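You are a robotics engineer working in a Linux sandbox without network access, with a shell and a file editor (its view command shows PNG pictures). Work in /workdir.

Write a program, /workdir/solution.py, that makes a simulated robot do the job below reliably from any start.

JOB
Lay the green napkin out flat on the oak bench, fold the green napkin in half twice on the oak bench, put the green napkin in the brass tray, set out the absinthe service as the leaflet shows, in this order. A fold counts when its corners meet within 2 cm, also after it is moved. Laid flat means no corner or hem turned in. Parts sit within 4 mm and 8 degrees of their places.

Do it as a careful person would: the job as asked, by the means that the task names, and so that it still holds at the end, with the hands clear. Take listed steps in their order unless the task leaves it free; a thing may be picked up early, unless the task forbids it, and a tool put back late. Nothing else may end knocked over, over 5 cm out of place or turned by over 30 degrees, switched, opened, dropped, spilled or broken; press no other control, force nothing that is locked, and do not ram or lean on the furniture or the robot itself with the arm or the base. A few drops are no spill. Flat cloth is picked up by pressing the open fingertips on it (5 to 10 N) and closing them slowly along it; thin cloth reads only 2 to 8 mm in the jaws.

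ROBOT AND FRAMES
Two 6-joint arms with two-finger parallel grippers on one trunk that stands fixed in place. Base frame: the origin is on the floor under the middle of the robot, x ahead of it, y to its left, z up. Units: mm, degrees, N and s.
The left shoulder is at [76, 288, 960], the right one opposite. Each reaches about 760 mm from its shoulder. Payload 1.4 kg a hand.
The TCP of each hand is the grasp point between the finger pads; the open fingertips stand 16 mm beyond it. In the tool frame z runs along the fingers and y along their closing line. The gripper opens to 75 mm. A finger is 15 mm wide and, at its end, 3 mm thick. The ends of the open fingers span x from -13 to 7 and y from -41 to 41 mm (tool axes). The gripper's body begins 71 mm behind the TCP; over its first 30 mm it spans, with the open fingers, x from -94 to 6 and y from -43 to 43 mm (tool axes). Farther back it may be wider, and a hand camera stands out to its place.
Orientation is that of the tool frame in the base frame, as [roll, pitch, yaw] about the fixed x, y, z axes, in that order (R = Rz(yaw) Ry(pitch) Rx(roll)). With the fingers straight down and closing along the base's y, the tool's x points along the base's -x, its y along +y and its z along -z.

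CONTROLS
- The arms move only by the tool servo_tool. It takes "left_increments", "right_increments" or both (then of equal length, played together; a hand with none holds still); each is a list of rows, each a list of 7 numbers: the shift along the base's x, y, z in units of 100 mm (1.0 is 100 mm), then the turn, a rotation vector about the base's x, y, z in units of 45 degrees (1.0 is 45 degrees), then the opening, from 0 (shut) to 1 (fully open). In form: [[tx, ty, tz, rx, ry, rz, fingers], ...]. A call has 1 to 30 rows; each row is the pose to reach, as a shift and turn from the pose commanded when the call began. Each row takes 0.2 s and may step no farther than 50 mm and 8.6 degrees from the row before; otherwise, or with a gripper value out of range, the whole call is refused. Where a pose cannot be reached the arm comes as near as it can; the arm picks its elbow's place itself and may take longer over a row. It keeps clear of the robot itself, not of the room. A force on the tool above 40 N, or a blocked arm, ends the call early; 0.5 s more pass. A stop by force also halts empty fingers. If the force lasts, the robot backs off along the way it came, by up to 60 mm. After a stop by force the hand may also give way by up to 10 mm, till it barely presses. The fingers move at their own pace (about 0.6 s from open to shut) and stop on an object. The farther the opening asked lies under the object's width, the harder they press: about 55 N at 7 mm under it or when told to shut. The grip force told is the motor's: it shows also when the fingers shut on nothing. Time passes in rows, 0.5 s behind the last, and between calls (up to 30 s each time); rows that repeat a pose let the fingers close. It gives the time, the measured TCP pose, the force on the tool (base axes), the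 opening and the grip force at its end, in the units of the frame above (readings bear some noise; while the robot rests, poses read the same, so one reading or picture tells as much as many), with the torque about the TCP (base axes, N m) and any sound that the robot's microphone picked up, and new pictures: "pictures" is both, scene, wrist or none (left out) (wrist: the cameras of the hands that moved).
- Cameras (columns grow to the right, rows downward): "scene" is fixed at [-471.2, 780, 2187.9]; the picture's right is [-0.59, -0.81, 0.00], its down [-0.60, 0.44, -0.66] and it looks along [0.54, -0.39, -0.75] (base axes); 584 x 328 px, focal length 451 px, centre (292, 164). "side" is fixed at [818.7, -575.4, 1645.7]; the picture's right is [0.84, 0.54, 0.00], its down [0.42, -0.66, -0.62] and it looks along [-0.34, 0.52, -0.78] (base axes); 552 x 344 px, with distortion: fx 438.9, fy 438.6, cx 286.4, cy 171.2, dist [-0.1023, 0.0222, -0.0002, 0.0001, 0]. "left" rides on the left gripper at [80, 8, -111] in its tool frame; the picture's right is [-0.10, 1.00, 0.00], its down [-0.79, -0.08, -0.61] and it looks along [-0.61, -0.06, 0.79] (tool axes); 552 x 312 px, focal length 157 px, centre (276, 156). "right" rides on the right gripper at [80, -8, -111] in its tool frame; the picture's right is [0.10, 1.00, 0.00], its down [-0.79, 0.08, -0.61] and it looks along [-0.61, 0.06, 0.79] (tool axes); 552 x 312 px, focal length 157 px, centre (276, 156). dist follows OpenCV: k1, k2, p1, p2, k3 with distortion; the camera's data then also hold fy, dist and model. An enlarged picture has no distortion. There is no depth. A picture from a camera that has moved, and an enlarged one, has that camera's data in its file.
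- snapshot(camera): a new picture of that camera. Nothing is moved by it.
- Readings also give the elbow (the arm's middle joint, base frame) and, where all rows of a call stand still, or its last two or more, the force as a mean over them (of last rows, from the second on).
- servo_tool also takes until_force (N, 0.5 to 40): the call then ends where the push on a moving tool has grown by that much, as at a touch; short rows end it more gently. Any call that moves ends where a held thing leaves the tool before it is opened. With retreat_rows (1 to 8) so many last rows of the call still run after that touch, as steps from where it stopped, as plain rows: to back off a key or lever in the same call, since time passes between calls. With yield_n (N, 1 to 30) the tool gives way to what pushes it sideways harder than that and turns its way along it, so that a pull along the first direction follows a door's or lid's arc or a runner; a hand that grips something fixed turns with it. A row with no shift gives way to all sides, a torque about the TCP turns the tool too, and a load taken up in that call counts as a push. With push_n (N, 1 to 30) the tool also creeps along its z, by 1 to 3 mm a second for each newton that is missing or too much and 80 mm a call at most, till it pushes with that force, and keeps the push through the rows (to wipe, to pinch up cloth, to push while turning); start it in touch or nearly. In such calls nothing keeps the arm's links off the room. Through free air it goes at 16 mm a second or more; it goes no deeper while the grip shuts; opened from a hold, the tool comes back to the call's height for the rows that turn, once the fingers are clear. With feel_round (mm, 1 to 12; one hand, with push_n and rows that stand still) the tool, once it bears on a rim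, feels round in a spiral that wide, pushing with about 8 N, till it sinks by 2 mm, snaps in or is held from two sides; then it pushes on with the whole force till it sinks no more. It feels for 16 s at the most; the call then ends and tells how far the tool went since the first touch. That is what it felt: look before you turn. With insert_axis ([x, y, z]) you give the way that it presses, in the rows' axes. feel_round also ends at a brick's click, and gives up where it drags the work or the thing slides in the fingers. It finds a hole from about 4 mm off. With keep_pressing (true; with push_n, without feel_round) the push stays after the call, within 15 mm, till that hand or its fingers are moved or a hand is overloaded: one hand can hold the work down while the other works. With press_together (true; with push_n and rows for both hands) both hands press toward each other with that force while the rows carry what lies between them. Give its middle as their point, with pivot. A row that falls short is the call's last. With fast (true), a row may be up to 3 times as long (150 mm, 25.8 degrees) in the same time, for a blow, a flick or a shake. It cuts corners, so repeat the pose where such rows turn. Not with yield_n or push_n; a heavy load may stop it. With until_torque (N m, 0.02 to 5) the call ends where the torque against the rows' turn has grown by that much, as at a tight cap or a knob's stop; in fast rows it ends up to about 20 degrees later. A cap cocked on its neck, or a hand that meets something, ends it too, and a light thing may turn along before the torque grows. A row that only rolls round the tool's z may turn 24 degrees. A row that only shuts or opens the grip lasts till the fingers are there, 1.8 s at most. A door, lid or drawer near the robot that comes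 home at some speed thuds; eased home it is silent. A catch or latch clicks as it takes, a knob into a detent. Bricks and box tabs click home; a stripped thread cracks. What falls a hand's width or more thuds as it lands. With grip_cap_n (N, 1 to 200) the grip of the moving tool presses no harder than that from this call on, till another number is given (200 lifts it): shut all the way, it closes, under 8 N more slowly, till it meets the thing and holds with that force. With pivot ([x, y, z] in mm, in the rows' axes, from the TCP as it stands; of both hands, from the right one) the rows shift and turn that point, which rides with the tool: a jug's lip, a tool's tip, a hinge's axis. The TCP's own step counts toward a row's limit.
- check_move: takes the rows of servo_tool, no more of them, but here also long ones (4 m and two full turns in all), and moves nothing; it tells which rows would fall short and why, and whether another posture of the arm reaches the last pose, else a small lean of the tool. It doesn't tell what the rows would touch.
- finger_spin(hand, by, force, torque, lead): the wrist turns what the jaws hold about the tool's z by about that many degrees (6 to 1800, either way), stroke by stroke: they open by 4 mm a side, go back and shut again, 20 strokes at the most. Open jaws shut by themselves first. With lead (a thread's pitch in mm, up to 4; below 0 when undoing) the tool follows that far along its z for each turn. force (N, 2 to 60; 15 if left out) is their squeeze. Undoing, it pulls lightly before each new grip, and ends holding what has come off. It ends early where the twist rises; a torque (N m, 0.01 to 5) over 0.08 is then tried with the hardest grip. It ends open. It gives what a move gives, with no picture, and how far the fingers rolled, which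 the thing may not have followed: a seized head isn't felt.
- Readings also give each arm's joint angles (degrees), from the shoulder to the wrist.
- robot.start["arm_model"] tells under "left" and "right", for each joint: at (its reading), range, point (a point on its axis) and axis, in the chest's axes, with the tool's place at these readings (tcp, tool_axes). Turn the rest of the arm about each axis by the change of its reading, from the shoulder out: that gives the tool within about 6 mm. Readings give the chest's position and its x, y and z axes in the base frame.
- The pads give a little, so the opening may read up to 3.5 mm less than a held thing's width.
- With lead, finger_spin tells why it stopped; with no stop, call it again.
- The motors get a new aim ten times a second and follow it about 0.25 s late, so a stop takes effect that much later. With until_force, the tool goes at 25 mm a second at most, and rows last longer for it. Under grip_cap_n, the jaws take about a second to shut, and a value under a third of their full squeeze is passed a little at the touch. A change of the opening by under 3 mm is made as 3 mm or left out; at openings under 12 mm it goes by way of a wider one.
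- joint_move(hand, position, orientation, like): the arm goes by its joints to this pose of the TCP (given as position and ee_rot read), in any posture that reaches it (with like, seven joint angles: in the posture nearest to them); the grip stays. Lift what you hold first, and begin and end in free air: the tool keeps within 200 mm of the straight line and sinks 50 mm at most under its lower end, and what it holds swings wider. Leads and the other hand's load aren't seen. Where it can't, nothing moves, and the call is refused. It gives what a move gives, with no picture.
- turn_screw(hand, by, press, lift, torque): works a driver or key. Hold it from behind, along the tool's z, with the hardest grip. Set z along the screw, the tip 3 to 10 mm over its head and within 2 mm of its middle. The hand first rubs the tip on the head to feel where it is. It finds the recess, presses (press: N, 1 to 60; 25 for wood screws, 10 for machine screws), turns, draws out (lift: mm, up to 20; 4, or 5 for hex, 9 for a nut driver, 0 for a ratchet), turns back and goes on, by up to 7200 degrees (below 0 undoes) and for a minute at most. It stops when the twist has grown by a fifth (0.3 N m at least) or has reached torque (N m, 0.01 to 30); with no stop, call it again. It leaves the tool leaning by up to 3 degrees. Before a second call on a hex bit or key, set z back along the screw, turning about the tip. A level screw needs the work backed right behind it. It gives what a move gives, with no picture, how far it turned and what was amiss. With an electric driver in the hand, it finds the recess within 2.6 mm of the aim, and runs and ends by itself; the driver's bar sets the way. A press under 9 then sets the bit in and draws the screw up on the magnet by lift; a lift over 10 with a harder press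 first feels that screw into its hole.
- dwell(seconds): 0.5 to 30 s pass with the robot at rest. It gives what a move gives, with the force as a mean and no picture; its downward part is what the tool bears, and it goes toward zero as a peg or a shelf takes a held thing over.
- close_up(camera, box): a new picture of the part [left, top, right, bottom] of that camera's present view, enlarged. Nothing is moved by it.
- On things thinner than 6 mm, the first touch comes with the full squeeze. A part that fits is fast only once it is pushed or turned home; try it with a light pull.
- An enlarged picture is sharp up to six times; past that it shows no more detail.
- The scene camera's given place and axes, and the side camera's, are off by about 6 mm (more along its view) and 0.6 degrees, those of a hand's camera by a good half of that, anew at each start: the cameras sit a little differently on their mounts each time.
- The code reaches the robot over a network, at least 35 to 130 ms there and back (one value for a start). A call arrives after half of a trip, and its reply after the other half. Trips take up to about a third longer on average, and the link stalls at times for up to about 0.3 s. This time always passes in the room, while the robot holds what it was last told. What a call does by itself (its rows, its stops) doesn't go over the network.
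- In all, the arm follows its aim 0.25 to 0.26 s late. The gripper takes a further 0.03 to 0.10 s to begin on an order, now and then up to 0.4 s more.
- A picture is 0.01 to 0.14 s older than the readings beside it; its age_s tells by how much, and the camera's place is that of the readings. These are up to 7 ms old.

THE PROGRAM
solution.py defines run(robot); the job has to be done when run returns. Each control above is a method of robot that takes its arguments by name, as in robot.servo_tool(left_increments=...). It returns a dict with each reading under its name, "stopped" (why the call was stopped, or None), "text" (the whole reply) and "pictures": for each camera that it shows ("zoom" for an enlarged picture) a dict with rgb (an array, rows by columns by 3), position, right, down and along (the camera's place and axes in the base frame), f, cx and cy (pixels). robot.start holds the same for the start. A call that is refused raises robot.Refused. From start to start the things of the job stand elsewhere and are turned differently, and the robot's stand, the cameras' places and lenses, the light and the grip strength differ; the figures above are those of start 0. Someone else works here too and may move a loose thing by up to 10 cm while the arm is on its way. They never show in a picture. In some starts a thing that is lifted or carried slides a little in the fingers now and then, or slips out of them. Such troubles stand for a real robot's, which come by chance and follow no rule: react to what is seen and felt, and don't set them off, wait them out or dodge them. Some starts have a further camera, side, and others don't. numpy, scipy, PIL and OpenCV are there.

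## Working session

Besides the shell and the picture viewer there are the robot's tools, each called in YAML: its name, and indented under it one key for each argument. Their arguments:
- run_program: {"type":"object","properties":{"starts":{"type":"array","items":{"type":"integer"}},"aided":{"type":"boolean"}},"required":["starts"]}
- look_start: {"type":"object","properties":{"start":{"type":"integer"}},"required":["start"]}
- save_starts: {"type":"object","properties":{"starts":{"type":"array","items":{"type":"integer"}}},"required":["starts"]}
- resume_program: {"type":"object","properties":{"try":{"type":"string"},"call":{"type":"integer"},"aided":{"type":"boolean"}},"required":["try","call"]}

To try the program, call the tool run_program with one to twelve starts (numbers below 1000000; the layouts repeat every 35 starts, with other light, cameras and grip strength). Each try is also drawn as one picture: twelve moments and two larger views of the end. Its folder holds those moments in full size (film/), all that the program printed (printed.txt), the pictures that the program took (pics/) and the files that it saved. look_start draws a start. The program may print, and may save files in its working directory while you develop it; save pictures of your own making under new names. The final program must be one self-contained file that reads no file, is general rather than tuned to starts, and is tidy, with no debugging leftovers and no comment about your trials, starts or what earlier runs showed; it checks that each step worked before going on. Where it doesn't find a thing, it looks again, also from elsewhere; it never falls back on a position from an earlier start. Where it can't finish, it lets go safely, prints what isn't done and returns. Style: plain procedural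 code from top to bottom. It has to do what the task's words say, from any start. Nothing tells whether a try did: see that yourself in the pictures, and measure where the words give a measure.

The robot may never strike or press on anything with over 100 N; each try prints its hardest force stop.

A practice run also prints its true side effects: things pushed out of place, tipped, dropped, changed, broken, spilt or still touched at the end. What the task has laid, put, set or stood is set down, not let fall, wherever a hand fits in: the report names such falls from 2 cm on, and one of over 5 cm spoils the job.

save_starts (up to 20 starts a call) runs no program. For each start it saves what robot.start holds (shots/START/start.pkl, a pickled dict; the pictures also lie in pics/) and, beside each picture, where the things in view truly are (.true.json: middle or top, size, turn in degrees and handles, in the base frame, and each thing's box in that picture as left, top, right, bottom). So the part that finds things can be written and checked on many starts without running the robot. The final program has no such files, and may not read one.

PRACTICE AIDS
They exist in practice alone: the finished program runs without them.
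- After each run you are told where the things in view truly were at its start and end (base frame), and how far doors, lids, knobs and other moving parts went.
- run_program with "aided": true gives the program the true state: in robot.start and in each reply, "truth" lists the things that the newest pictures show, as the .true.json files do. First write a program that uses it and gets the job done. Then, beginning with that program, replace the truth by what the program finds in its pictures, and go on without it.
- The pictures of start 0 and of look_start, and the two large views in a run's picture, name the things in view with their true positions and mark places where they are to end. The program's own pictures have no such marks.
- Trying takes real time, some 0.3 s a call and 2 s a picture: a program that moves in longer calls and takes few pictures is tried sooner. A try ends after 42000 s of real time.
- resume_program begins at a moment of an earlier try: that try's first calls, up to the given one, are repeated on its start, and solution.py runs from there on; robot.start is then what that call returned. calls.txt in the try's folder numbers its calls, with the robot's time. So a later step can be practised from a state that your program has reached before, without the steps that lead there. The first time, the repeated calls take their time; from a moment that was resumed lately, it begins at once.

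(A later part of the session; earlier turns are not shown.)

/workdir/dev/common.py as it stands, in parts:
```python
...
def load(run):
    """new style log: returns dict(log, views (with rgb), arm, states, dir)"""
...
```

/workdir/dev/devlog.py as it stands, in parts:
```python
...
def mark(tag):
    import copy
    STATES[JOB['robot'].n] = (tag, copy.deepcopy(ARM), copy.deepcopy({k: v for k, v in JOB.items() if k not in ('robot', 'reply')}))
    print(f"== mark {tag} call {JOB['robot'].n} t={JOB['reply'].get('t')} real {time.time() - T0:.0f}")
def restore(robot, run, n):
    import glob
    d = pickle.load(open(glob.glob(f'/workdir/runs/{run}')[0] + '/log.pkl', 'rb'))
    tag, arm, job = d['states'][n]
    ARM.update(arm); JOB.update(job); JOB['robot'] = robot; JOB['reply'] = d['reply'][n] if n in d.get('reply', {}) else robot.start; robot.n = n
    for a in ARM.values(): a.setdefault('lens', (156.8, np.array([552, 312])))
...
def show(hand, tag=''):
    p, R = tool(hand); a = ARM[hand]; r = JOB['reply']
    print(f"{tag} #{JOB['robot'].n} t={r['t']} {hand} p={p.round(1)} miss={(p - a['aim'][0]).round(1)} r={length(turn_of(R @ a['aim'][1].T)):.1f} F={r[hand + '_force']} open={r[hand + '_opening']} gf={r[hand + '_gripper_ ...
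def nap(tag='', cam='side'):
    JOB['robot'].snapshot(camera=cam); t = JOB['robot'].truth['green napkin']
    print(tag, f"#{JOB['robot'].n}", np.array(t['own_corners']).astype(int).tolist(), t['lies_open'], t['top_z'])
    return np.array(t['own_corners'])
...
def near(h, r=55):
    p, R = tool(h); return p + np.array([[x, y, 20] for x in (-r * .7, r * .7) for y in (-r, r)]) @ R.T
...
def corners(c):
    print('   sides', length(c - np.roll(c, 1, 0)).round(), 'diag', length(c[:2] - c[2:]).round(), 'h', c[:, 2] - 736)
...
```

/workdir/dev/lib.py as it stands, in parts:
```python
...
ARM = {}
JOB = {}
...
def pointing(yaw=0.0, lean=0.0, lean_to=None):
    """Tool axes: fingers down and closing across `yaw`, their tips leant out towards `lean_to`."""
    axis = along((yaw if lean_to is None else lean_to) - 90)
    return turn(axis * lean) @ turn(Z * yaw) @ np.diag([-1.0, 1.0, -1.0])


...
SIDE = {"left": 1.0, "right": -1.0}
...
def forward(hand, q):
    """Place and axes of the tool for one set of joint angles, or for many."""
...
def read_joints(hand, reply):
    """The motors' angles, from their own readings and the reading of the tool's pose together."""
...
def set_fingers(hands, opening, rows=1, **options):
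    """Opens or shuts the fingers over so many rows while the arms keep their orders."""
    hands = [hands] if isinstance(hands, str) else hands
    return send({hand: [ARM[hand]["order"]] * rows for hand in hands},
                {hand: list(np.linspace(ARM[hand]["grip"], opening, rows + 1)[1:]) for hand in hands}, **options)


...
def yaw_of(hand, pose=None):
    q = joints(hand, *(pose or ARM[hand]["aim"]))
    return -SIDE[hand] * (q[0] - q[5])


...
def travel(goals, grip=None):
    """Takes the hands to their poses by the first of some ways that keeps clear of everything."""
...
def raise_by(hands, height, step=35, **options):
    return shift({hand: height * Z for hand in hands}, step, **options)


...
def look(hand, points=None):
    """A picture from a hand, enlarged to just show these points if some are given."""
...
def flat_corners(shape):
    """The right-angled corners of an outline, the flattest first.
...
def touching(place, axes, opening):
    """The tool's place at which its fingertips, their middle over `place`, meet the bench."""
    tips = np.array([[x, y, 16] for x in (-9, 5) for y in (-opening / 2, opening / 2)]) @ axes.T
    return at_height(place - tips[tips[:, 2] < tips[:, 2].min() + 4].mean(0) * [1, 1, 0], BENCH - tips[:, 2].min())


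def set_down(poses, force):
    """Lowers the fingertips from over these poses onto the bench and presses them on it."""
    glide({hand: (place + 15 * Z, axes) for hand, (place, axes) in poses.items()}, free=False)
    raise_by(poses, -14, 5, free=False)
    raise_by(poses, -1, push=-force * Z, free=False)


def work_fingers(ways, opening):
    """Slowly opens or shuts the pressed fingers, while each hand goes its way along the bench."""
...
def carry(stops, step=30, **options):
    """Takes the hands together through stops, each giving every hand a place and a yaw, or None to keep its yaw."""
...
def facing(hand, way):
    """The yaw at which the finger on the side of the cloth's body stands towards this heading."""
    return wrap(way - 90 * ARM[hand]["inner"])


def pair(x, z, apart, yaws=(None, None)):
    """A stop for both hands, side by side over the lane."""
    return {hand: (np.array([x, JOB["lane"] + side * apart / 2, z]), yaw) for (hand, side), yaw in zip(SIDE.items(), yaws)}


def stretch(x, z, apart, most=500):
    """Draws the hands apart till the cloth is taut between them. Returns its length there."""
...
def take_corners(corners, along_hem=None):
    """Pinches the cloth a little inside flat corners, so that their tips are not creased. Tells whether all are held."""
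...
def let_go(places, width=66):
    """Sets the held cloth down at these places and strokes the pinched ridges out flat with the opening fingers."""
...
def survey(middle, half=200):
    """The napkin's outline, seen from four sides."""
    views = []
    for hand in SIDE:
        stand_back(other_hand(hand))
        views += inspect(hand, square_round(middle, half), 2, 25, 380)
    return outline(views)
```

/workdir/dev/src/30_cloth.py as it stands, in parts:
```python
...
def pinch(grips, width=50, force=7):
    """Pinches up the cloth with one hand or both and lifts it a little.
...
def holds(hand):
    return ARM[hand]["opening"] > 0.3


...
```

```bash
cd /workdir/dev; cat src/25_see_cloth.py src/30_cloth.py; cat m_unfold.py; cat devlog.py; cat mk.sh
```

```text
# ---------------------------------------------------------------- seeing cloth

NAPKIN = 370.0


def greenness(view):
    colour = blur(view["rgb"], 0.7) + 6
    return np.log(colour[..., 1] / colour[..., 0])


def signed_distance(mask):
    inside, outside = (cv2.distanceTransform(part.astype(np.uint8), cv2.DIST_L2, 5) for part in (mask, ~mask))
    return np.where(mask, inside - 0.5, 0.5 - outside)


def outline(views, low=(150, -260), high=(800, 560)):
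    """The napkin's outline on the bench, a point to a millimetre, counter-clockwise, and how far the views disagree there.

    Where an edge lies flat they agree; where it is not seen twice the disagreement counts as large.
    """
    grid = level_grid(low, high, 1.0, BENCH + 1)
    green = np.array([ndimage.binary_fill_holes(sample(greenness(view), project(view, grid)) > JOB["bench hue"] + 0.33) for view in views])
    visible = np.array([seen(view, grid) for view in views])
    mask = ndimage.binary_opening((green | ~visible).all(0) & visible.any(0), iterations=2)
    contours, _ = cv2.findContours(mask.astype(np.uint8), cv2.RETR_EXTERNAL, cv2.CHAIN_APPROX_NONE)
    if not contours or max(map(cv2.contourArea, contours)) < 1500:
        return None
    cells = max(contours, key=cv2.contourArea)[:, 0, ::-1]
    cells = cells[::-1] if cv2.contourArea(cells.astype(np.int32), True) < 0 else cells
    points = ndimage.gaussian_filter1d(grid[tuple(cells.T)], 1.5, axis=0, mode="wrap")
    beyond = np.array([signed_distance(g | ~v)[tuple(cells.T)] for g, v in zip(green, visible)])
    counts = np.array([signed_distance(v)[tuple(cells.T)] for v in visible]) > beyond + 2
    gaps = np.where(counts.sum(0) > 1, np.where(counts, beyond, 0).max(0), 30)
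    way = np.r_[0, np.cumsum(length(np.diff(points, axis=0)))]
    table = np.stack([np.interp(np.arange(way[-1]), way, column) for column in np.c_[points, gaps].T], 1)
    return table[:, :3], table[:, 3]


def area(points):
    return cv2.contourArea(points[:, :2].astype(np.float32))


def fit_line(points):
    """The middle of these points, their direction from first to last, and how far they stray from that line."""
    middle = points.mean(0)
    way = np.linalg.svd(points - middle, full_matrices=False)[2][0]
    return middle, way * np.sign(way @ (points[-1] - points[0])), np.cross(way, points - middle)[:, 2].std()


def crossing(one, other):
    (a, u), (b, v) = one[:2], other[:2]
    return a + u * np.cross(b - a, v)[2] / np.cross(u, v)[2]


def flat_corners(shape):
    """The right-angled corners of an outline, the flattest first.

    Each has its tip, the heading of its bisector, the lengths for which its hems run straight and flat, and a fault that is small for a true corner.
    """
    points, gaps = shape
    count = len(points)
    before, after = unit(points - np.roll(points, 25, 0)), unit(np.roll(points, -25, 0) - points)
    bend = np.degrees(np.arctan2(np.cross(before, after)[:, 2], (before * after).sum(1)))
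    corners = []
    for k in np.nonzero((bend > 45) & (bend == ndimage.maximum_filter1d(bend, 51, mode="wrap")))[0]:
        sides = [(k + way * np.arange(min(300, count // 2))) % count for way in (1, -1)]
        lines = [fit_line(points[side[10:60]]) for side in sides]
        angle = np.degrees(np.arccos(lines[0][1] @ lines[1][1]))
        if not 50 < angle < 130:
            continue
        tip = crossing(*lines)
        runs = [np.argmax(np.r_[(abs(np.cross(line[1], points[side] - line[0])[:, 2]) > 4 + 0.08 * np.arange(len(side)))[20:] | (gaps[side] > 12)[20:], True]) + 20
                for side, line in zip(sides, lines)]
        raised = [np.median(gaps[side[:60]]) for side in sides]
        fault = abs(angle - 90) / 8 + max(raised) / 2.5 + (lines[0][2] + lines[1][2]) / 2 + length(points[k] - tip) / 8 + max(0, 80 - min(runs)) / 20
        corners.append(dict(tip=tip, inward=heading(lines[0][1] + lines[1][1]), runs=runs, fault=fault, angle=angle, raised=raised))
    return sorted(corners, key=lambda corner: corner["fault"])


# ---------------------------------------------------------------- handling cloth

def stances(plans):
    """Tool axes for each hand, with level fingertips, and their cost.

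    A plan is the headings allowed for the closing line, the best one first, and the places that the hand is to pass,
    each with the turn about the upright that it will have made there.
    """
    options = {}
    for hand, (lines, stops) in plans.items():
        choices = [(pointing(line + quarter, lean), abs(lean) / 2 + abs(wrap(line - lines[0], 180)))
                   for line in lines for quarter in (90, -90) for lean in range(-42, 43, 6)]
        poses = [[(place, turn(spin * Z) @ axes) for place, spin in stops] for axes, _ in choices]
        costs = np.array([cost + max(strain(hand, *pose, alone=len(plans) > 1) for pose in way) for way, (_, cost) in zip(poses, choices)])
        best = np.argsort(costs)[:30]
        options[hand] = [choices[k][0] for k in best], costs[best], np.array([[balls(hand, *pose) for pose in poses[k]] for k in best])
    if len(options) == 1:
        return {hand: axes[0] for hand, (axes, _, _) in options.items()}, min(costs)
    (one, one_cost, a), (other, other_cost, b) = options.values()
    a, b = a[:, None, :, :, None], b[None, :, :, None]
    room = (length(a[..., :3] - b[..., :3]) - a[..., 3] - b[..., 3]).min((2, 3, 4))
    costs = one_cost[:, None] + other_cost + 3 * np.maximum(0, 15 - room)
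    i, j = np.unravel_index(costs.argmin(), costs.shape)
    return dict(zip(options, (one[i], other[j]))), costs[i, j]


def touching(place, axes, opening):
    """The tool's place at which its fingertips, their middle over `place`, meet the bench."""
    tips = np.array([[x, y, 16] for x in (-9, 5) for y in (-opening / 2, opening / 2)]) @ axes.T
    return at_height(place - tips[tips[:, 2] < tips[:, 2].min() + 4].mean(0) * [1, 1, 0], BENCH - tips[:, 2].min())


def set_down(poses, force):
    """Lowers the fingertips from over these poses onto the bench and presses them on it."""
    glide({hand: (place + 15 * Z, axes) for hand, (place, axes) in poses.items()}, free=False)
    raise_by(poses, -14, 5, free=False)
    raise_by(poses, -1, push=-force * Z, free=False)


def work_fingers(ways, opening):
    """Slowly opens or shuts the pressed fingers, while each hand goes its way along the bench."""
    goals = {hand: (ARM[hand]["aim"][0] + way, ARM[hand]["aim"][1]) for hand, way in ways.items()}
    for _ in range(3):
        count = 1 + int(max(abs(ARM[hand]["opening"] - opening) for hand in ways) / 6)
        paths = {hand: [joints(hand, *pose) for pose in line(ARM[hand]["aim"], goals[hand], 35, count)] for hand in ways}
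        reply = send({hand: orders_for(hand, path) for hand, path in paths.items()},
                     {hand: np.linspace(ARM[hand]["grip"], opening, count + 1)[1:] for hand in ways})
        if not reply["stopped"]:
            break
    for hand in ways:
        ARM[hand]["aim"] = goals[hand]


def pinch(grips, width=50, force=7):
    """Pinches up the cloth with one hand or both and lifts it a little.

    A grip is the place between the open fingertips, the tool's axes, and the way that the hand goes while it shuts.
    """
    poses = {hand: (touching(place, axes, width), axes) for hand, (place, axes, _) in grips.items()}
    travel({hand: (place + 100 * Z, axes) for hand, (place, axes) in poses.items()}, grip=width)
    set_down(poses, force)
    work_fingers({hand: way for hand, (_, _, way) in grips.items()}, 0)
    raise_by(grips, 2, push=0 * Z, free=False)
    raise_by(grips, 30, free=False)
    for hand in grips: show(hand, 'up')


def span():
    return length(tool("left")[0] - tool("right")[0])


def holds(hand):
    return ARM[hand]["opening"] > 0.3


def carry(stops, step=30, **options):
    """Takes the hands together through stops, each giving every hand a place and a yaw, or None to keep its yaw."""
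    paths = {hand: [] for hand in stops[0]}
    last = {hand: np.r_[ARM[hand]["aim"][0], yaw_of(hand)] for hand in paths}
    for stop in stops:
        goal = {hand: np.r_[place, last[hand][3] if yaw is None else yaw] for hand, (place, yaw) in stop.items()}
        count = 1 + int(max(max(length((goal[hand] - last[hand])[:3]) / step, abs(goal[hand][3] - last[hand][3]) / 7) for hand in paths))
        for hand in paths:
            paths[hand] += [(row[:3], reaching(hand, row[:3], row[3])) for row in np.linspace(last[hand], goal[hand], count + 1)[1:]]
        last = goal
    for hand, path in paths.items():
        lean = turn_of(ARM[hand]["aim"][1] @ reaching(hand, ARM[hand]["aim"][0], yaw_of(hand)).T)
        paths[hand] = [(place, turn(lean * max(0, 1 - (k + 1) / min(8, len(path)))) @ axes) for k, (place, axes) in enumerate(path)]
    return follow(paths, free=False, **options)


def facing(hand, way):
    """The yaw at which the finger on the side of the cloth's body stands towards this heading."""
    return wrap(way - 90 * ARM[hand]["inner"])


def pair(x, z, apart, yaws=(None, None)):
    """A stop for both hands, side by side over the lane."""
    return {hand: (np.array([x, JOB["lane"] + side * apart / 2, z]), yaw) for (hand, side), yaw in zip(SIDE.items(), yaws)}


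def stretch(x, z, apart, most=500):
    """Draws the hands apart till the cloth is taut between them. Returns its length there."""
    for apart in np.arange(apart + 25, most + 25, 25):
        carry([pair(x, z, apart)])
        print('   stretch', round(apart), round(span()), ARM['left']['opening'], ARM['right']['opening'])
        if apart - span() > 10:
            break
    return span()


def take_corners(corners, along_hem=None):
    """Pinches the cloth a little inside flat corners, so that their tips are not creased. Tells whether all are held."""
    spots, plans = {}, {}
    for hand, corner in corners.items():
        if along_hem:
            inward = corner["inward"] + 45 * np.sign(wrap(-90 * SIDE[hand] - corner["inward"]))
            spots[hand] = corner["tip"] + 46 * along(inward) + 17 * along(2 * corner["inward"] - inward), inward
        else:
            spots[hand] = corner["tip"] + 44 * along(corner["inward"]), corner["inward"]
        place, inward = spots[hand]
        plans[hand] = inward + np.array([0, -10, 10]), [(at_height(place, BENCH + 16), 0), (at_height(place, 900), wrap(-90 * SIDE[hand] - inward) * 0.6)]
    axes, cost = stances(plans)
    print('   take', round(cost), *[desc(h, at_height(spots[h][0], 751), axes[h]) for h in axes])
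    for hand, (place, inward) in spots.items():
        ARM[hand]["inner"] = np.sign(axes[hand][:, 1] @ along(inward))
    pinch({hand: (place, axes[hand], 0 * Z) for hand, (place, _) in spots.items()})
    return all(map(holds, corners))


def let_go(places, width=66):
    """Sets the held cloth down at these places and strokes the pinched ridges out flat with the opening fingers."""
    inward = {hand: heading(ARM[hand]["inner"] * ARM[hand]["aim"][1][:, 1]) for hand in places}
    poses = {}
    for hand, place in places.items():
        options = [pointing(inward[hand] - 90 * ARM[hand]["inner"] + spin, lean) for spin in (0, -15, 15, -30, 30) for lean in range(-36, 37, 6)]
        axes = min(options, key=lambda axes: strain(hand, at_height(place, BENCH + 16), axes) + length(turn_of(axes @ ARM[hand]["aim"][1].T)) / 2)
        poses[hand] = touching(place, axes, 0), axes
    glide({hand: (place + 22 * Z, axes) for hand, (place, axes) in poses.items()}, 20, free=False)
    set_down(poses, 4)
    work_fingers({hand: -ARM[hand]["inner"] * axes[:, 1] * width / 2 for hand, (_, axes) in poses.items()}, width)
    raise_by(places, 2, push=0 * Z, free=False)
    raise_by(places, 90)


def survey(middle, half=200):
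    """The napkin's outline, seen from four sides."""
    views = []
    for hand in SIDE:
        stand_back(other_hand(hand))
        views += inspect(hand, square_round(middle, half), 2, 25, 380)
    return outline(views)
def slide_tray(c, yaw, way):
    h = 'left'; u = along(yaw); p = at_height(c - 121 * u, 735 + 16 + 8)
    R, cost = stances({h: ([yaw], [(p, 0), (p + way, 0)])}); R = R[h]
    travel({h: (p + 90 * Z, R)}, 30); move(h, p, step=15); set_fingers(h, 0, rows=4); show(h, 'rim')
    move(h, p + 3 * Z, free=False); move(h, p + way + 3 * Z, step=12, free=False); show(h, 'slid'); move(h, p + way, free=False)
    set_fingers(h, 30, rows=2); raise_by([h], 100)
def main(robot):
    restore(robot, '015_start0', 37); JOB.update(posts=POSTS0, lane=125, mine=1); JOB['bench hue'] = -0.27
    slide_tray(mine((439, 413, 735)), 88.5, np.array([-60, 70, 0.]))
    shape = survey((480, 110), 160); mark('heap')
    points = shape[0]; middle = points.mean(0)
    end = points[np.argmax((points - middle) @ along(60))]; inward = heading(middle - end); p = end + 30 * along(inward)
    R, cost = stances({'left': ([inward, inward + 20, inward - 20], [(at_height(p, 751), 0)])})
    stand_back('right'); pinch({'left': (p, R['left'], 0 * Z)}, 60, 4); ARM['left']['inner'] = np.sign(R['left'][1, 1]) * -1
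    L = JOB['lane']
    carry([{'left': ((400, L + 60, 1000), None)}, {'left': ((380, L, 1210), None)}, {'left': ((380, L - 110, 1210), None)}]); nap('hung'); mark('hung')
    carry([{'left': ((380, L - 110, 1195), None)}, {'left': ((380, L + 240, 880), None)}], step=25); nap('dragged')
    found = flat_corners(outline(inspect('right', square_round((380, L - 20), 130)))); print(found[:2]); mark('dragged')
    take_corners({'right': found[0]}); nap('Q'); mark('Q')
    carry([pair(380, 1080, 300, (-20, facing('right', 90)))]); apart = stretch(380, 1080, 300); nap('taut'); mark('taut')
    carry([pair(290, 1080, apart - 15), pair(290, 1030, apart - 15), pair(550, 790, apart - 15)], step=25); nap('triangle')
    set_fingers('left', 60, rows=3); raise_by(['left'], 90)
    found = flat_corners(outline(inspect('left', square_round((340, L), 150)))); print(found[:2]); mark('apex')
import pickle, time
class Logged:
    """dev only: records every call"""
    def __init__(self, robot):
        self._r = robot; self.start = robot.start; self.Refused = robot.Refused; self.log = [('start', {}, {k: v for k, v in robot.start.items() if k != 'pictures'}, {c: {a: b for a, b in p.items() if a != 'rgb'} for c, p in robot.start['pictures'].items()})]
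        self.truth = {t['name']: t for t in robot.start.get('truth', [])}
        self.n = 0
    def __getattr__(self, name):
        def call(**kw):
            r = getattr(self._r, name)(**kw)
            self.n += 1
            self.truth.update({t['name']: t for t in r.get('truth', [])})
            if r.get('stopped') or 'out of reach' in r.get('text', ''):
                print('!! call', self.n, r.get('stopped'), [x for x in r['text'].split('\n') if 'out of reach' in x])
            self.log.append((name, kw, {k: v for k, v in r.items() if k != 'pictures'}, {c: {a: b for a, b in p.items() if a != 'rgb'} for c, p in r.get('pictures', {}).items()}))
            self.log[-1][2]['orders'] = {h: (a['order'], a['push'], a['aim']) for h, a in ARM.items()}
            return r
        return call
VIEWS = []
_view_of = view_of
def view_of(hand, picture):
    v = _view_of(hand, picture); v['n'] = JOB['robot'].n; v['way'] = ARM[hand]['way']
    VIEWS.append({**{k: x for k, x in v.items() if k != 'rgb'}, 'raw': {a: b for a, b in picture.items() if a != 'rgb'}})
    return v
STATES = {}; T0 = time.time()
def mark(tag):
    import copy
    STATES[JOB['robot'].n] = (tag, copy.deepcopy(ARM), copy.deepcopy({k: v for k, v in JOB.items() if k not in ('robot', 'reply')}))
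    print(f"== mark {tag} call {JOB['robot'].n} t={JOB['reply'].get('t')} real {time.time() - T0:.0f}")
def restore(robot, run, n):
    import glob
    d = pickle.load(open(glob.glob(f'/workdir/runs/{run}')[0] + '/log.pkl', 'rb'))
    tag, arm, job = d['states'][n]
    ARM.update(arm); JOB.update(job); JOB['robot'] = robot; JOB['reply'] = d['reply'][n] if n in d.get('reply', {}) else robot.start; robot.n = n
    for a in ARM.values(): a.setdefault('lens', (156.8, np.array([552, 312])))
def dump():
    pickle.dump(dict(log=JOB['robot'].log, views=VIEWS, arm=ARM, states=STATES), open('log.pkl', 'wb'))
def show(hand, tag=''):
    p, R = tool(hand); a = ARM[hand]; r = JOB['reply']
    print(f"{tag} #{JOB['robot'].n} t={r['t']} {hand} p={p.round(1)} miss={(p - a['aim'][0]).round(1)} r={length(turn_of(R @ a['aim'][1].T)):.1f} F={r[hand + '_force']} open={r[hand + '_opening']} gf={r[hand + '_gripper_force']}")
def nap(tag='', cam='side'):
    JOB['robot'].snapshot(camera=cam); t = JOB['robot'].truth['green napkin']
    print(tag, f"#{JOB['robot'].n}", np.array(t['own_corners']).astype(int).tolist(), t['lies_open'], t['top_z'])
    return np.array(t['own_corners'])
np.set_printoptions(precision=2, suppress=True, linewidth=160)
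def run(robot):
    robot = Logged(robot); JOB['robot'] = robot
    try:
        main(robot)
    finally:
        dump()
def out(h, p, lean, yaw=None):
    o = heading(np.array(p) - SHOULDER[h]); return (np.array(p, float), pointing(o if yaw is None else yaw, lean, o))
def top(h='left', box=((230, -120), (680, 260))):
    swing({h: (np.array([330, 130 * SIDE[h], 990.]), pointing(-15 * SIDE[h], -8))})
    return look(h)
def near(h, r=55):
    p, R = tool(h); return p + np.array([[x, y, 20] for x in (-r * .7, r * .7) for y in (-r, r)]) @ R.T
def mine(p):
    p = np.array(p, float); return p + np.radians(1.5) * np.cross(Z, p - [150, -70, 0])
def park(*hs): swing({h: out(h, (300, 300 * SIDE[h], 980), 5) for h in hs})
def unpinch(hand, place, force=4, width=60):
    axes = ARM[hand]['aim'][1]
    p = touching(place, axes, 0)
    move(hand, p + 15 * Z, free=False)
    move(hand, p + 2 * Z, step=5, free=False)
    if force: move(hand, p, push=-force * Z, free=False)
    set_fingers(hand, width, rows=10)
    lift([hand])
def corners(c):
    print('   sides', length(c - np.roll(c, 1, 0)).round(), 'diag', length(c[:2] - c[2:]).round(), 'h', c[:, 2] - 736)
def desc(h, p, R): return f"{h} lean {np.degrees(np.arccos(-R[2,2])):.0f} body->{heading(-R[:,2]):.0f} cam->{heading(R[:,0]):.0f} q={joints(h,p,R).round()}"
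POSTS0 = [(250, -170, 32, 834), (414, -181, 30, 856), (400, -279, 18, 824)] + [(519 + (y + 259) * -.01, y + 9, 45, 790) for y in (-185, -235, -285, -335)]

_outline = outline
def outline(views, *a, **k):
    sh = _outline(views, *a, **k); low, high, cell = (170, -180), (720, 400), 1.5
    g = level_grid(low, high, cell, BENCH + 1)
    im = sum(np.clip(sample(v['rgb'], project(v, g)) * 1.2, 0, 255) * seen(v, g)[..., None] for v in views) / np.maximum(sum(seen(v, g) * 1. for v in views), 1)[..., None]
    im = im.astype(np.uint8)[::-1, ::-1].copy(); px = lambda p: (int((high[1] - p[1]) / cell), int((high[0] - p[0]) / cell)); tag = f"#{JOB['robot'].n}"
    if sh is not None:
        for p, gp in zip(*sh): cv2.circle(im, px(p), 0, (0, 0, 255) if gp < 3 else (0, 255, 255) if gp < 6 else (255, 255, 0) if gp < 12 else (255, 0, 0), -1)
        for c in flat_corners(sh):
            cv2.line(im, px(c['tip']), px(c['tip'] + 30 * along(c['inward'])), (255, 255, 255), 1); cv2.putText(im, f"{c['fault']:.1f}", px(c['tip']), 0, .45, (255, 255, 255), 1)
        tag += f' area {area(sh[0]) / 370 ** 2:.2f}'
    t = JOB['robot'].truth.get('green napkin')
    if t:
        for k, c in enumerate(t['own_corners']): cv2.circle(im, px(mine(c) if JOB.get('mine') else c), 3, (255, 0, 255), 1); cv2.putText(im, f"{k}:{c[2] - 736:.0f}", np.add(px(c), (5, 14)), 0, .4, (255, 0, 255), 1)
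    cv2.putText(im, tag, (3, 14), 0, .45, (255, 255, 0), 1); cv2.imwrite(f"o{JOB['robot'].n:04d}.png", im[..., ::-1])
    return sh
#!/bin/bash
# dev build: src/*.py + devlog.py + main(robot) from stdin -> solution.py ; also lib.py for offline use
cd /workdir/dev; cat src/*.py > lib.py; cat lib.py devlog.py - > /workdir/solution.py; python3 -m py_compile /workdir/solution.py
```

```bash
cd /workdir/dev; ./mk.sh <<'E'
def main(robot):
    restore(robot, '042_start0', 99); L = JOB['lane']
    print(take_corners({'left': dict(tip=np.array([281, 128, 736.]), inward=8.)})); nap('apex held'); mark('apex held')
    for h in SIDE: print(h, ARM[h]['inner'], yaw_of(h), facing(h, -90 * SIDE[h]), facing(h, -45 * SIDE[h]))
    yaws = [facing(h, -70 * SIDE[h]) for h in SIDE]
    carry([pair(400, 1000, 240, yaws), pair(400, 1130, 240, yaws)]); apart = stretch(400, 1130, 230); nap('taut'); mark('taut')
    yaws = [facing(h, -45 * SIDE[h]) for h in SIDE]
    carry([pair(600, 1120, apart - 8), pair(600, 1050, apart - 8)], step=25); nap('far')
    carry([pair(290, 790, apart - 8, yaws)], step=20); nap('laid'); mark('laid')
    let_go({h: ARM[h]['aim'][0] for h in SIDE}); c = nap('free'); corners(c)
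    sh = survey((450, L), 220); print(flat_corners(sh)); mark('first lay')
E
```

```text
(no output)
```

resume_program:
  try: "042_start0"
  call: 99
  aided: true

```text
start 0: the program ran to its end; ended at 342 s after 47 calls; force stops 1, the hardest at 40 N; side effects: none; picture: runs/043_start0/film.png
truly, at the start (base frame, mm): green napkin middle [499.0, 104.0, 758.0], its own corners [[436.0, 115.0, 736.0], [488.0, -4.0, 736.0], [492.0, 109.0, 806.0], [510.0, 226.0, 736.0]], 18% lying open; oak bench top [587.0, 220.0, 735.0], turned -90.0 degrees; linen tray top [439.0, 413.0, 739.0], turned -93.0 degrees; walnut serving plank middle [515.0, -259.0, 766.0], turned -91.0 degrees; reservoir glass middle [247.0, -173.0, 789.0], turned 176.0 degrees; small carafe middle [411.0, -188.0, 800.0], turned -63.0 degrees; absinthe miniature middle [394.0, -285.0, 784.0], turned -148.0 degrees; dripper bowl middle [282.0, -248.0, 756.0], turned -173.0 degrees; absinthe sugar cube middle [304.0, -149.0, 752.0], turned -151.0 degrees; carafe stopper middle [294.0, -391.0, 759.0], turned 71.0 degrees; stirrer middle [369.0, -371.0, 803.0], turned -91.0 degrees; absinthe board middle [401.0, -258.0, 753.0], turned -91.0 degrees; brass tray middle [439.0, 413.0, 746.0], turned -93.0 degrees
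truly, at the end (base frame, mm): green napkin middle [470.0, -105.0, 754.0], its own corners [[562.0, -131.0, 751.0], [267.0, -181.0, 761.0], [592.0, -158.0, 737.0], [496.0, 12.0, 736.0]], 36% lying open; oak bench top [587.0, 220.0, 735.0], turned -90.0 degrees; linen tray top [392.0, 483.0, 739.0], turned -97.0 degrees; walnut serving plank middle [515.0, -259.0, 766.0], turned -91.0 degrees; reservoir glass middle [243.0, -176.0, 789.0], turned 168.0 degrees; small carafe middle [411.0, -188.0, 800.0], turned -63.0 degrees; absinthe miniature middle [394.0, -285.0, 784.0], turned -148.0 degrees; dripper bowl middle [282.0, -248.0, 756.0], turned -173.0 degrees; absinthe sugar cube middle [292.0, -209.0, 752.0], turned 180.0 degrees; carafe stopper middle [294.0, -391.0, 759.0], turned 71.0 degrees; stirrer middle [369.0, -371.0, 803.0], turned -91.0 degrees; brass tray middle [392.0, 483.0, 746.0], turned -97.0 degrees; absinthe board middle [401.0, -258.0, 753.0], turned -91.0 degrees
.0 1.8
   stretch 405 406 0.0 1.8
   stretch 430 431 0.0 1.8
   stretch 455 456 0.0 1.8
   stretch 480 481 0.0 1.8
   stretch 505 506 0.0 1.8
taut #121 [[411, -145, 811], [392, -133, 1088], [499, -169, 806], [408, 52, 736]] 0.2 1124.0
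== mark taut call 121 t=285.1 real 470
far #123 [[627, -103, 738], [603, -132, 1006], [664, -173, 736], [551, 2, 736]] 0.14 1042.0
laid #125 [[563, -128, 760], [263, -134, 760], [597, -157, 737], [502, 12, 736]] 0.32 801.0
== mark laid call 125 t=295.1 real 504
!! call 130 stopped in row 2 (left hand): the force on the tool passed its limit at 40 N (the readings are from after the stop); the commanded pose is now the measured one []
free #134 [[562, -131, 751], [267, -181, 761], [592, -158, 737], [496, 12, 736]] 0.36 798.0
   sides [158. 299. 327. 195.] diag [ 43. 301.] h [15. 25.  1.  0.]
[{'tip': array([499.05,  18.28, 736.  ]), 'inward': np.float64(-66.23498930399217), 'runs': [np.int64(63), np.int64(104)], 'fault': np.float64(4.332486527682592), 'angle': np.float64(86.61091498118631), 'raised': [np.float64(2.515316541824018), np.float64(3.579238953425649)]}, {'tip': array([616.74, -73.74, 736.  ]), 'inward': np.float64(-175.8466106775048), 'runs': [np.int64(106), np.int64(86)], 'fault': np.float64(7.1024233726868635), 'angle': np.float64(114.62157933783078), 'raised': [np.float64(4.0412630614532725), np.float64(6.5858946244431795)]}, {'tip': array([ 262.39, -187.08,  736.  ]), 'inward': np.float64(49.08154240317429), 'runs': [np.int64(68), np.int64(20)], 'fault': np.float64(8.96897657759408), 'angle': np.float64(90.15767186347395), 'raised': [np.float64(7.243665144191658), np.float64(9.43094868238937)]}, {'tip': array([ 506.64, -232.66,  736.  ]), 'inward': np.float64(51.53117106499859), 'runs': [np.int64(20), np.int64(20)], 'fault': np.float64(18.463383451962677), 'angle': np.float64(107.1483101642056), 'raised': [np.float64(30.0), np.float64(30.0)]}, {'tip': array([ 495.35, -192.75,  736.  ]), 'inward': np.float64(-135.3186818565897), 'runs': [np.int64(20), np.int64(20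)], 'fault': np.float64(21.505411730986687), 'angle': np.float64(123.49344960474107), 'raised': [np.float64(30.0), np.float64(30.0)]}, {'tip': array([ 592.41, -196.75,  736.  ]), 'inward': np.float64(162.10242990181757), 'runs': [np.int64(99), np.int64(20)], 'fault': np.float64(23.013994403892116), 'angle': np.float64(128.69242346425955), 'raised': [np.float64(4.912107430566964), np.float64(27.58702413025521)]}]
== mark first lay call 146 t=341.6 real 598
```

```bash
cd /workdir; head -20 runs/043_start0/printed.txt | cut -c1-250; cd dev; python3 sheet.py 043_start0 3 0.8 side; cat sheet.py | head -30
```

```text
   take 0 left lean 0 body->-180 cam->98 q=[ 38.  35. 116.  29.  90. -44.]
   travel 2 3
up #107 t=260.3 left p=[326.  134.1 784. ] miss=[ 1.7 -2.   1. ] r=0.4 F=[-0.6, -0.8, -1.2] open=0.0 gf=41.8
False
apex held #108 [[289, 123, 736], [546, -69, 754], [626, 161, 736], [526, 320, 736]] 0.66 786.0
== mark apex held call 108 t=260.3 real 404
left 1.0 -82.0 -180.0 -135.0
right 1.0 -1.6431388347371438 0.0 -45.0
   stretch 255 257 0.0 1.8
   stretch 280 282 0.0 1.8
   stretch 305 304 0.0 1.8
   stretch 330 331 0.0 1.8
   stretch 355 355 0.0 1.8
   stretch 380 380 0.0 1.8
   stretch 405 406 0.0 1.8
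   stretch 430 431 0.0 1.8
   stretch 455 456 0.0 1.8
   stretch 480 481 0.0 1.8
   stretch 505 506 0.0 1.8
taut #121 [[411, -145, 811], [392, -133, 1088], [499, -169, 806], [408, 52, 736]] 0.2 1124.0
5
import sys
from common import *
# sheet.py run [cols] [scale] [first:last or list]
run=sys.argv[1];cols=int(sys.argv[2]) if len(sys.argv)>2 else 3;sc=float(sys.argv[3]) if len(sys.argv)>3 else 1
d=glob.glob(f'/workdir/runs/{run}*')[0]
fs=[f for f in sorted(glob.glob(d+'/pics/*.png')) if not os.path.basename(f).startswith('000')]
if len(sys.argv)>4:
    a=sys.argv[4]
    if ':' in a:
        lo,hi=a.split(':');fs=fs[int(lo or 0):int(hi) if hi else None]
    elif a[0].isdigit(): fs=[f for f in fs if int(os.path.basename(f).split('_')[0]) in map(int,a.split(','))]
    else: fs=[f for f in fs if a in os.path.basename(f)]
ims=[]
for f in fs:
    im=cv2.imread(f)[...,::-1].copy()
    if sc!=1: im=cv2.resize(im,None,fx=sc,fy=sc,interpolation=cv2.INTER_AREA if sc<1 else cv2.INTER_CUBIC)
    cv2.putText(im,os.path.basename(f)[:-4],(3,14),0,.5,(255,255,0),1);ims.append(im)
save('z',tile(ims,cols));print(len(ims))
```

View /workdir/view/z.png

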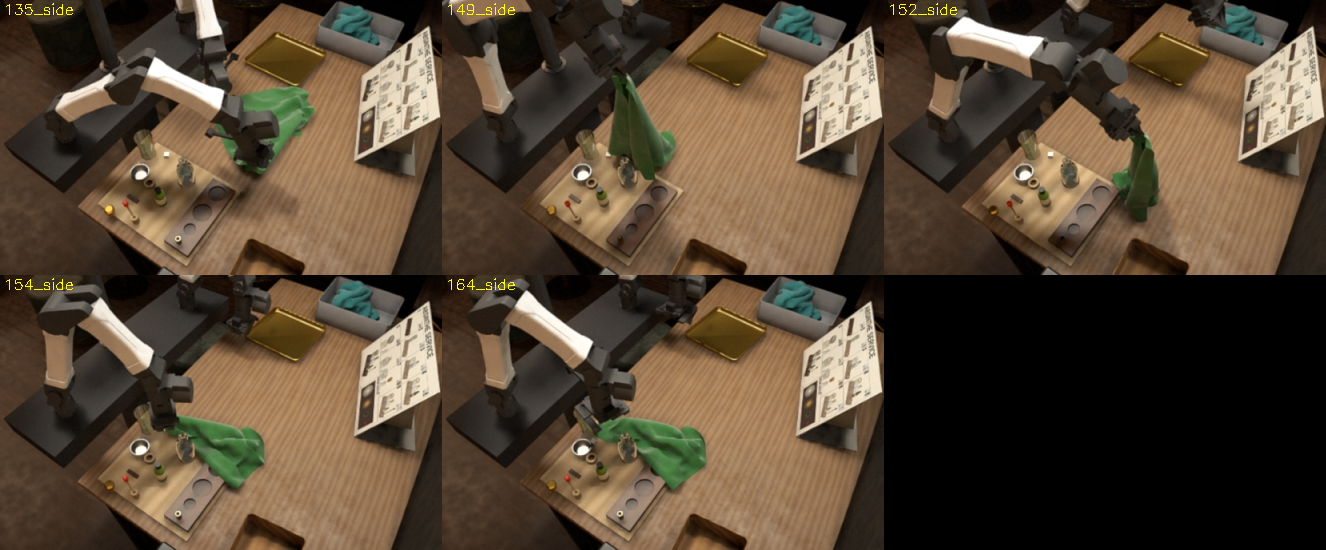

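```bash
cd /workdir/dev; cat > plog.py <<'E'
import sys,pickle,glob,numpy as np
from lib import *
np.set_printoptions(precision=1,suppress=True,linewidth=170)
run,h,a,b=sys.argv[1],sys.argv[2],int(sys.argv[3]),int(sys.argv[4])
d=pickle.load(open(glob.glob(f'/workdir/runs/{run}*')[0]+'/log.pkl','rb'))
ARM.update(d['arm'])
for i,(name,kw,r,p) in enumerate(d['log']):
    if a<=i<=b and h+'_position' in r:
        q=read_joints(h,r)+ARM[h]['offset']; o=r.get('orders',{}).get(h)
        P,R=forward(h,q)
        print(i,name,len(kw.get(h+'_increments',[])),r['t'],P,'aim',o[2][0] if o else '', 'push',o[1] if o else '','F',r[h+'_force'],'op',r[h+'_opening'],r[h+'_gripper_force'],r.get('stopped'))
E
python3 plog.py 043 left 0 9; python3 plog.py 042 right 76 84; cat /workdir/runs/043_start0/calls.txt | sed -n '100,110p' | cut -c1-150
```

```text
0 start 0 241.1 [260.8  25.8 875.1] aim  push  F [-0.5, 2.5, -0.6] op 75.0 0.1 None
1 servo_tool 11 244.1 [263.5  26.3 953.1] aim [262.3  27.9 950. ] push [0. 0. 0.] F [0.1, 0.0, 0.8] op 50.6 0.0 None
2 servo_tool 14 247.5 [326.3 137.1 852.4] aim [324.3 136.1 851. ] push [0. 0. 0.] F [-0.1, -0.5, 0.1] op 50.6 0.1 None
3 servo_tool 8 249.7 [325.6 134.9 767.3] aim [324.3 136.1 766. ] push [0. 0. 0.] F [1.2, -0.4, 1.2] op 50.6 0.1 None
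4 servo_tool 8 251.8 [324.9 135.7 753.5] aim [324.3 136.1 752. ] push [0. 0. 0.] F [-0.2, -0.3, 2.5] op 50.6 0.0 None
5 servo_tool 6 253.6 [325.2 135.1 752.6] aim [324.3 136.1 751. ] push [-0. -0. -7.] F [-3.0, 1.3, 9.3] op 49.5 0.0 None
6 servo_tool 12 256.8 [325.2 133.  752.9] aim [324.3 136.1 751. ] push [-0. -0. -7.] F [-1.3, 1.2, 9.8] op 0.0 42.9 None
7 servo_tool 6 258.5 [327.  135.8 754.8] aim [324.3 136.1 753. ] push [0. 0. 0.] F [0.7, -1.1, -0.3] op 0.0 42.0 None
8 servo_tool 6 260.3 [327.5 133.8 785.9] aim [324.3 136.1 783. ] push [0. 0. 0.] F [-0.6, -0.8, -1.2] op 0.0 41.8 None
100 244.1 s servo_tool
101 247.5 s servo_tool
102 249.7 s servo_tool
103 251.8 s servo_tool
104 253.6 s servo_tool
105 256.8 s servo_tool
106 258.5 s servo_tool
107 260.3 s servo_tool
108 260.3 s snapshot
109 265.6 s servo_tool
110 267.4 s servo_tool
```

```bash
cd /workdir/dev; ls /workdir/runs/042_start0/pics | tail -5; python3 sheet.py 042_start0 3 0.8 -3:
```

```text
117_zoom.png
119_zoom.json
119_zoom.png
122_zoom.json
122_zoom.png
3
```

View /workdir/view/z.png

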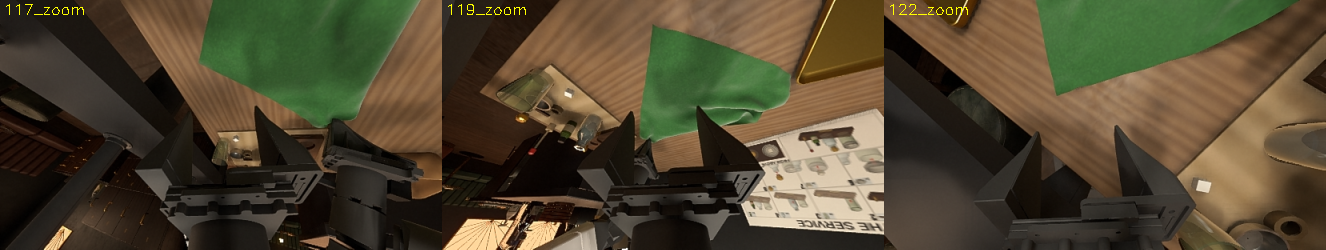

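```bash
cd /workdir/dev; grep -E "take|^up" /workdir/runs/04[012]_start0/printed.txt | cut -c1-230; ./mk.sh <<'E'
def main(robot):
    restore(robot, '042_start0', 99); h = 'left'
    def test(p, line, lean, width, force, pics=False):
        R = pointing(line - 90, lean); P = touching(p, R, width)
        travel({h: (P + 60 * Z, R)}, grip=width); set_down({h: (P, R)}, force); show(h, 'down')
        if pics:
            for w in (38, 26, 14):
                work_fingers({h: 0 * Z}, w); look(h, near(h, 45))
        work_fingers({h: 0 * Z}, 0); show(h, f'shut {line} {lean} {width} {force}'); look(h, near(h, 45))
        work_fingers({h: 0 * Z}, width); raise_by([h], 2, push=0 * Z, free=False); raise_by([h], 40)
    test(np.array([324.6, 134.1, 736]), 8, 0, 50, 7, True)
    test(np.array([400, 150, 736.]), 8, 0, 50, 7)
    test(np.array([400, 110, 736.]), 8, 0, 50, 12)
    test(np.array([420, 190, 736.]), 8, 0, 66, 7)
    test(np.array([460, 150, 736.]), 8, 0, 50, 4)
E
```

```text
/workdir/runs/040_start0/printed.txt:up #215 t=379.9 left p=[448.2 115.8 783.2] miss=[2.  0.6 0.3] r=0.2 F=[-0.2, 0.9, -0.2] open=1.8 gf=55.1
/workdir/runs/040_start0/printed.txt:up #216 t=379.9 right p=[335.3  89.4 784. ] miss=[2.2 1.9 1.1] r=0.5 F=[-0.3, 0.4, -1.4] open=1.8 gf=54.8
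/workdir/runs/041_start0/printed.txt:up #206 t=369.6 left p=[434.  219.8 784.8] miss=[ 2.7 -1.   0.4] r=0.4 F=[0.0, 0.0, -0.6] open=1.8 gf=54.7
/workdir/runs/041_start0/printed.txt:up #219 t=400.4 left p=[460.6 131.2 786.3] miss=[ 2.3 -0.6  2.9] r=0.7 F=[-1.1, -0.2, -1.2] open=2.6 gf=55.4
/workdir/runs/041_start0/printed.txt:up #232 t=425.9 left p=[458.5  46.4 784.9] miss=[0.8 0.2 0.1] r=0.3 F=[-0.7, 0.0, -0.8] open=2.9 gf=54.5
/workdir/runs/042_start0/printed.txt:up #64 t=154.8 left p=[523.1 216.5 784.7] miss=[ 2.5 -0.3  1.3] r=0.4 F=[0.3, -0.5, -2.4] open=2.2 gf=54.7
/workdir/runs/042_start0/printed.txt:   take 15 right lean 30 body->-123 cam->-123 q=[53. 53. 84. 13. 88. -4.]
/workdir/runs/042_start0/printed.txt:up #82 t=204.1 right p=[371.1 118.3 785. ] miss=[1.1 0.5 1.6] r=0.6 F=[-0.2, -0.2, -1.7] open=2.0 gf=55.2
```

resume_program:
  try: "042_start0"
  call: 99

```text
start 0: the program ran to its end; ended at 360 s after 52 calls; force stops 0; side effects: guest napkin is still touched; picture: runs/044_start0/film.png
truly, at the start (base frame, mm): green napkin middle [499.0, 104.0, 758.0], its own corners [[436.0, 115.0, 736.0], [488.0, -4.0, 736.0], [492.0, 109.0, 806.0], [510.0, 226.0, 736.0]], 18% lying open; oak bench top [587.0, 220.0, 735.0], turned -90.0 degrees; linen tray top [439.0, 413.0, 739.0], turned -93.0 degrees; walnut serving plank middle [515.0, -259.0, 766.0], turned -91.0 degrees; reservoir glass middle [247.0, -173.0, 789.0], turned 176.0 degrees; small carafe middle [411.0, -188.0, 800.0], turned -63.0 degrees; absinthe miniature middle [394.0, -285.0, 784.0], turned -148.0 degrees; dripper bowl middle [282.0, -248.0, 756.0], turned -173.0 degrees; absinthe sugar cube middle [304.0, -149.0, 752.0], turned -151.0 degrees;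 carafe stopper middle [294.0, -391.0, 759.0], turned 71.0 degrees; stirrer middle [369.0, -371.0, 803.0], turned -91.0 degrees; absinthe board middle [401.0, -258.0, 753.0], turned -91.0 degrees; brass tray middle [439.0, 413.0, 746.0], turned -93.0 degrees
truly, at the end (base frame, mm): green napkin middle [488.0, 133.0, 743.0], its own corners [[265.0, 99.0, 736.0], [545.0, -66.0, 752.0], [618.0, 159.0, 736.0], [487.0, 306.0, 736.0]], 65% lying open; oak bench top [587.0, 220.0, 735.0], turned -90.0 degrees; linen tray top [399.0, 484.0, 739.0], turned -95.0 degrees; walnut serving plank middle [515.0, -259.0, 766.0], turned -91.0 degrees; reservoir glass middle [247.0, -173.0, 789.0], turned 176.0 degrees; small carafe middle [411.0, -188.0, 800.0], turned -63.0 degrees; absinthe miniature middle [394.0, -285.0, 784.0], turned -148.0 degrees; dripper bowl middle [282.0, -248.0, 756.0], turned -173.0 degrees; absinthe sugar cube middle [304.0, -149.0, 752.0], turned -151.0 degrees; carafe stopper middle [294.0, -391.0, 759.0], turned 71.0 degrees; stirrer middle [369.0, -371.0, 803.0], turned -91.0 degrees; absinthe board middle [401.0, -258.0, 753.0], turned -91.0 degrees; small wooden bin middle [753.0, -331.0, 772.0], turned -85.0 degrees; brass tray middle [399.0, 484.0, 746.0], turned -95.0 degrees; absinthe leaflet middle [847.0, 383.0, 868.0], turned -74.0 degrees
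   travel 2 3
down #104 t=253.2 left p=[323.7 135.8 751.3] miss=[-0.7 -0.3  0.3] r=0.6 F=[-2.2, 1.9, 8.1] open=49.7 gf=0.0
shut 8 0 50 7 #111 t=265.3 left p=[322.2 136.7 751. ] miss=[-2.1  0.7  0. ] r=0.5 F=[-1.1, -1.1, 12.2] open=3.3 gf=5.8
down #119 t=279.8 left p=[399.3 151.6 750.8] miss=[-0.5 -0.3 -0.2] r=0.0 F=[-2.6, 1.0, 9.6] open=50.2 gf=0.1
shut 8 0 50 7 #120 t=284.3 left p=[401.1 151.3 751. ] miss=[ 1.4 -0.7 -0. ] r=0.2 F=[-1.4, 0.2, 7.5] open=1.8 gf=55.4
down #128 t=299.1 left p=[398.3 112.4 750.3] miss=[-1.4  0.4 -0.7] r=0.4 F=[0.1, -0.3, 16.4] open=49.9 gf=0.0
shut 8 0 50 12 #129 t=308.5 left p=[397.8 112.8 751.8] miss=[-1.9  0.9  0.8] r=0.2 F=[1.1, -0.2, 9.9] open=7.7 gf=18.6
down #137 t=323.3 left p=[419.4 191.5 750.6] miss=[-0.3 -0.5 -0.4] r=0.0 F=[0.7, 0.0, 9.6] open=66.0 gf=0.1
shut 8 0 66 7 #138 t=333.5 left p=[420.9 192.3 750.8] miss=[ 1.1  0.3 -0.2] r=0.4 F=[-0.6, -0.4, 7.6] open=8.1 gf=21.3
down #146 t=348.6 left p=[460.5 151.5 750.9] miss=[ 0.8 -0.5 -0.1] r=0.2 F=[1.1, -0.3, 4.7] open=49.7 gf=0.0
shut 8 0 50 4 #147 t=353.1 left p=[458.1 152.8 750.7] miss=[-1.7  0.8 -0.3] r=0.5 F=[-1.3, -0.3, 6.0] open=1.8 gf=54.7
```

```bash
cd /workdir/dev; python3 sheet.py 044_start0 4 0.6 zoom
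```

```text
9
```

View /workdir/view/z.png

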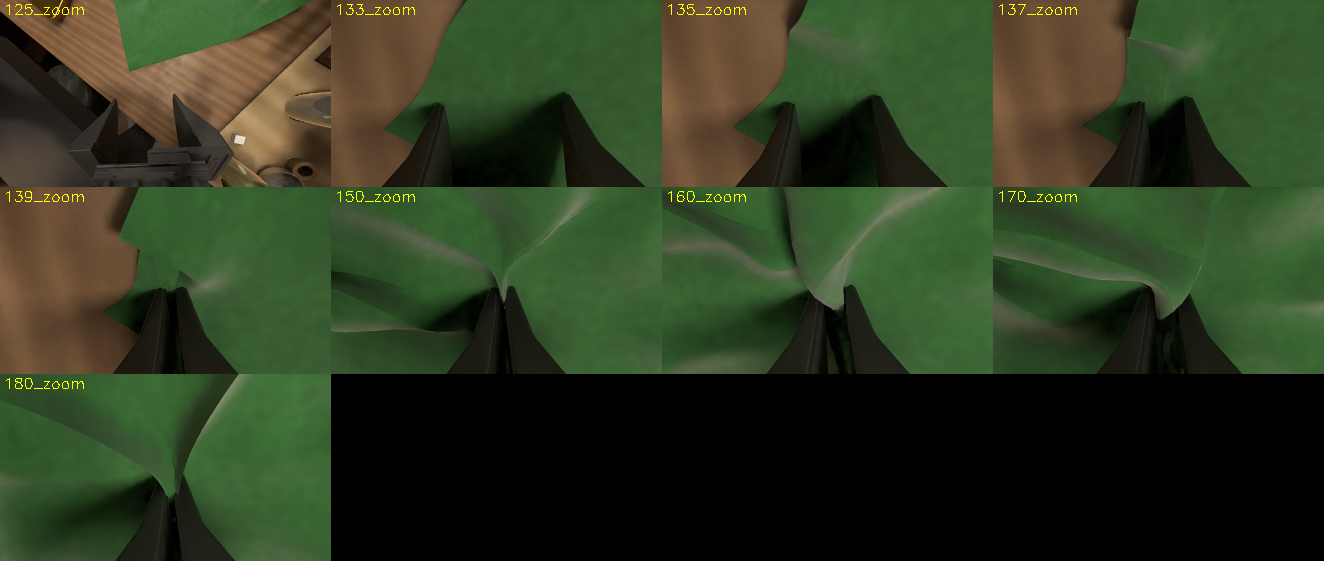

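```bash
cd /workdir/dev; python3 - <<'E'
s=open('src/30_cloth.py').read()
s=s.replace('''for hand in ways) / 6)''','''for hand in ways) / 4.5)''')
old=s[s.index('    poses = {hand: (touching(place, axes, width), axes) for hand, (place, axes, _) in grips.items()}'):s.index('def span')]
new='''    poses = {hand: (touching(place, axes, width), axes) for hand, (place, axes, _) in grips.items()}
    travel({hand: (place + 100 * Z, axes) for hand, (place, axes) in poses.items()}, grip=width)
    for extra in (0, 2):
        set_down(poses, force + extra)
        work_fingers({hand: grips[hand][2] for hand in poses}, 0)
        raise_by(poses, 2, push=0 * Z, free=False)
        raise_by(poses, 10, free=False)
        for hand in poses: show(hand, 'up')
        poses = {hand: pose for hand, pose in poses.items() if not holds(hand)}
        if not poses:
            break
        set_fingers(list(poses), width)
    raise_by(grips, 20, free=False)
    return not poses


'''
s=s.replace(old,new)
s=s.replace('''    pinch({hand: (place, axes[hand], 0 * Z) for hand, (place, _) in spots.items()})
    return all(map(holds, corners))''','''    return pinch({hand: (place, axes[hand], 0 * Z) for hand, (place, _) in spots.items()})''')
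s=s.replace('''return ARM[hand]["opening"] > 0.3''','''return 0.3 < ARM[hand]["opening"] < 20''')
open('src/30_cloth.py','w').write(s)
E
./mk.sh <<'E'
def main(robot):
    restore(robot, '042_start0', 99); L = JOB['lane']
    assert take_corners({'left': dict(tip=np.array([281, 128, 736.]), inward=8.)}); nap('apex held'); mark('apex held')
    for h in SIDE: print(h, ARM[h]['inner'], yaw_of(h), facing(h, -90 * SIDE[h]), facing(h, -45 * SIDE[h]))
    yaws = [facing(h, -70 * SIDE[h]) for h in SIDE]
    carry([pair(400, 1000, 240, yaws), pair(400, 1130, 240, yaws)]); apart = stretch(400, 1130, 230); nap('taut'); mark('taut')
    yaws = [facing(h, -45 * SIDE[h]) for h in SIDE]
    carry([pair(600, 1120, apart - 8), pair(600, 1050, apart - 8)], step=25); nap('far')
    carry([pair(290, 790, apart - 8, yaws)], step=20); nap('laid'); mark('laid')
    let_go({h: ARM[h]['aim'][0] for h in SIDE}); c = nap('free'); corners(c)
    sh = survey((450, L), 220); mark('first lay')
E
```

```text
(no output)
```

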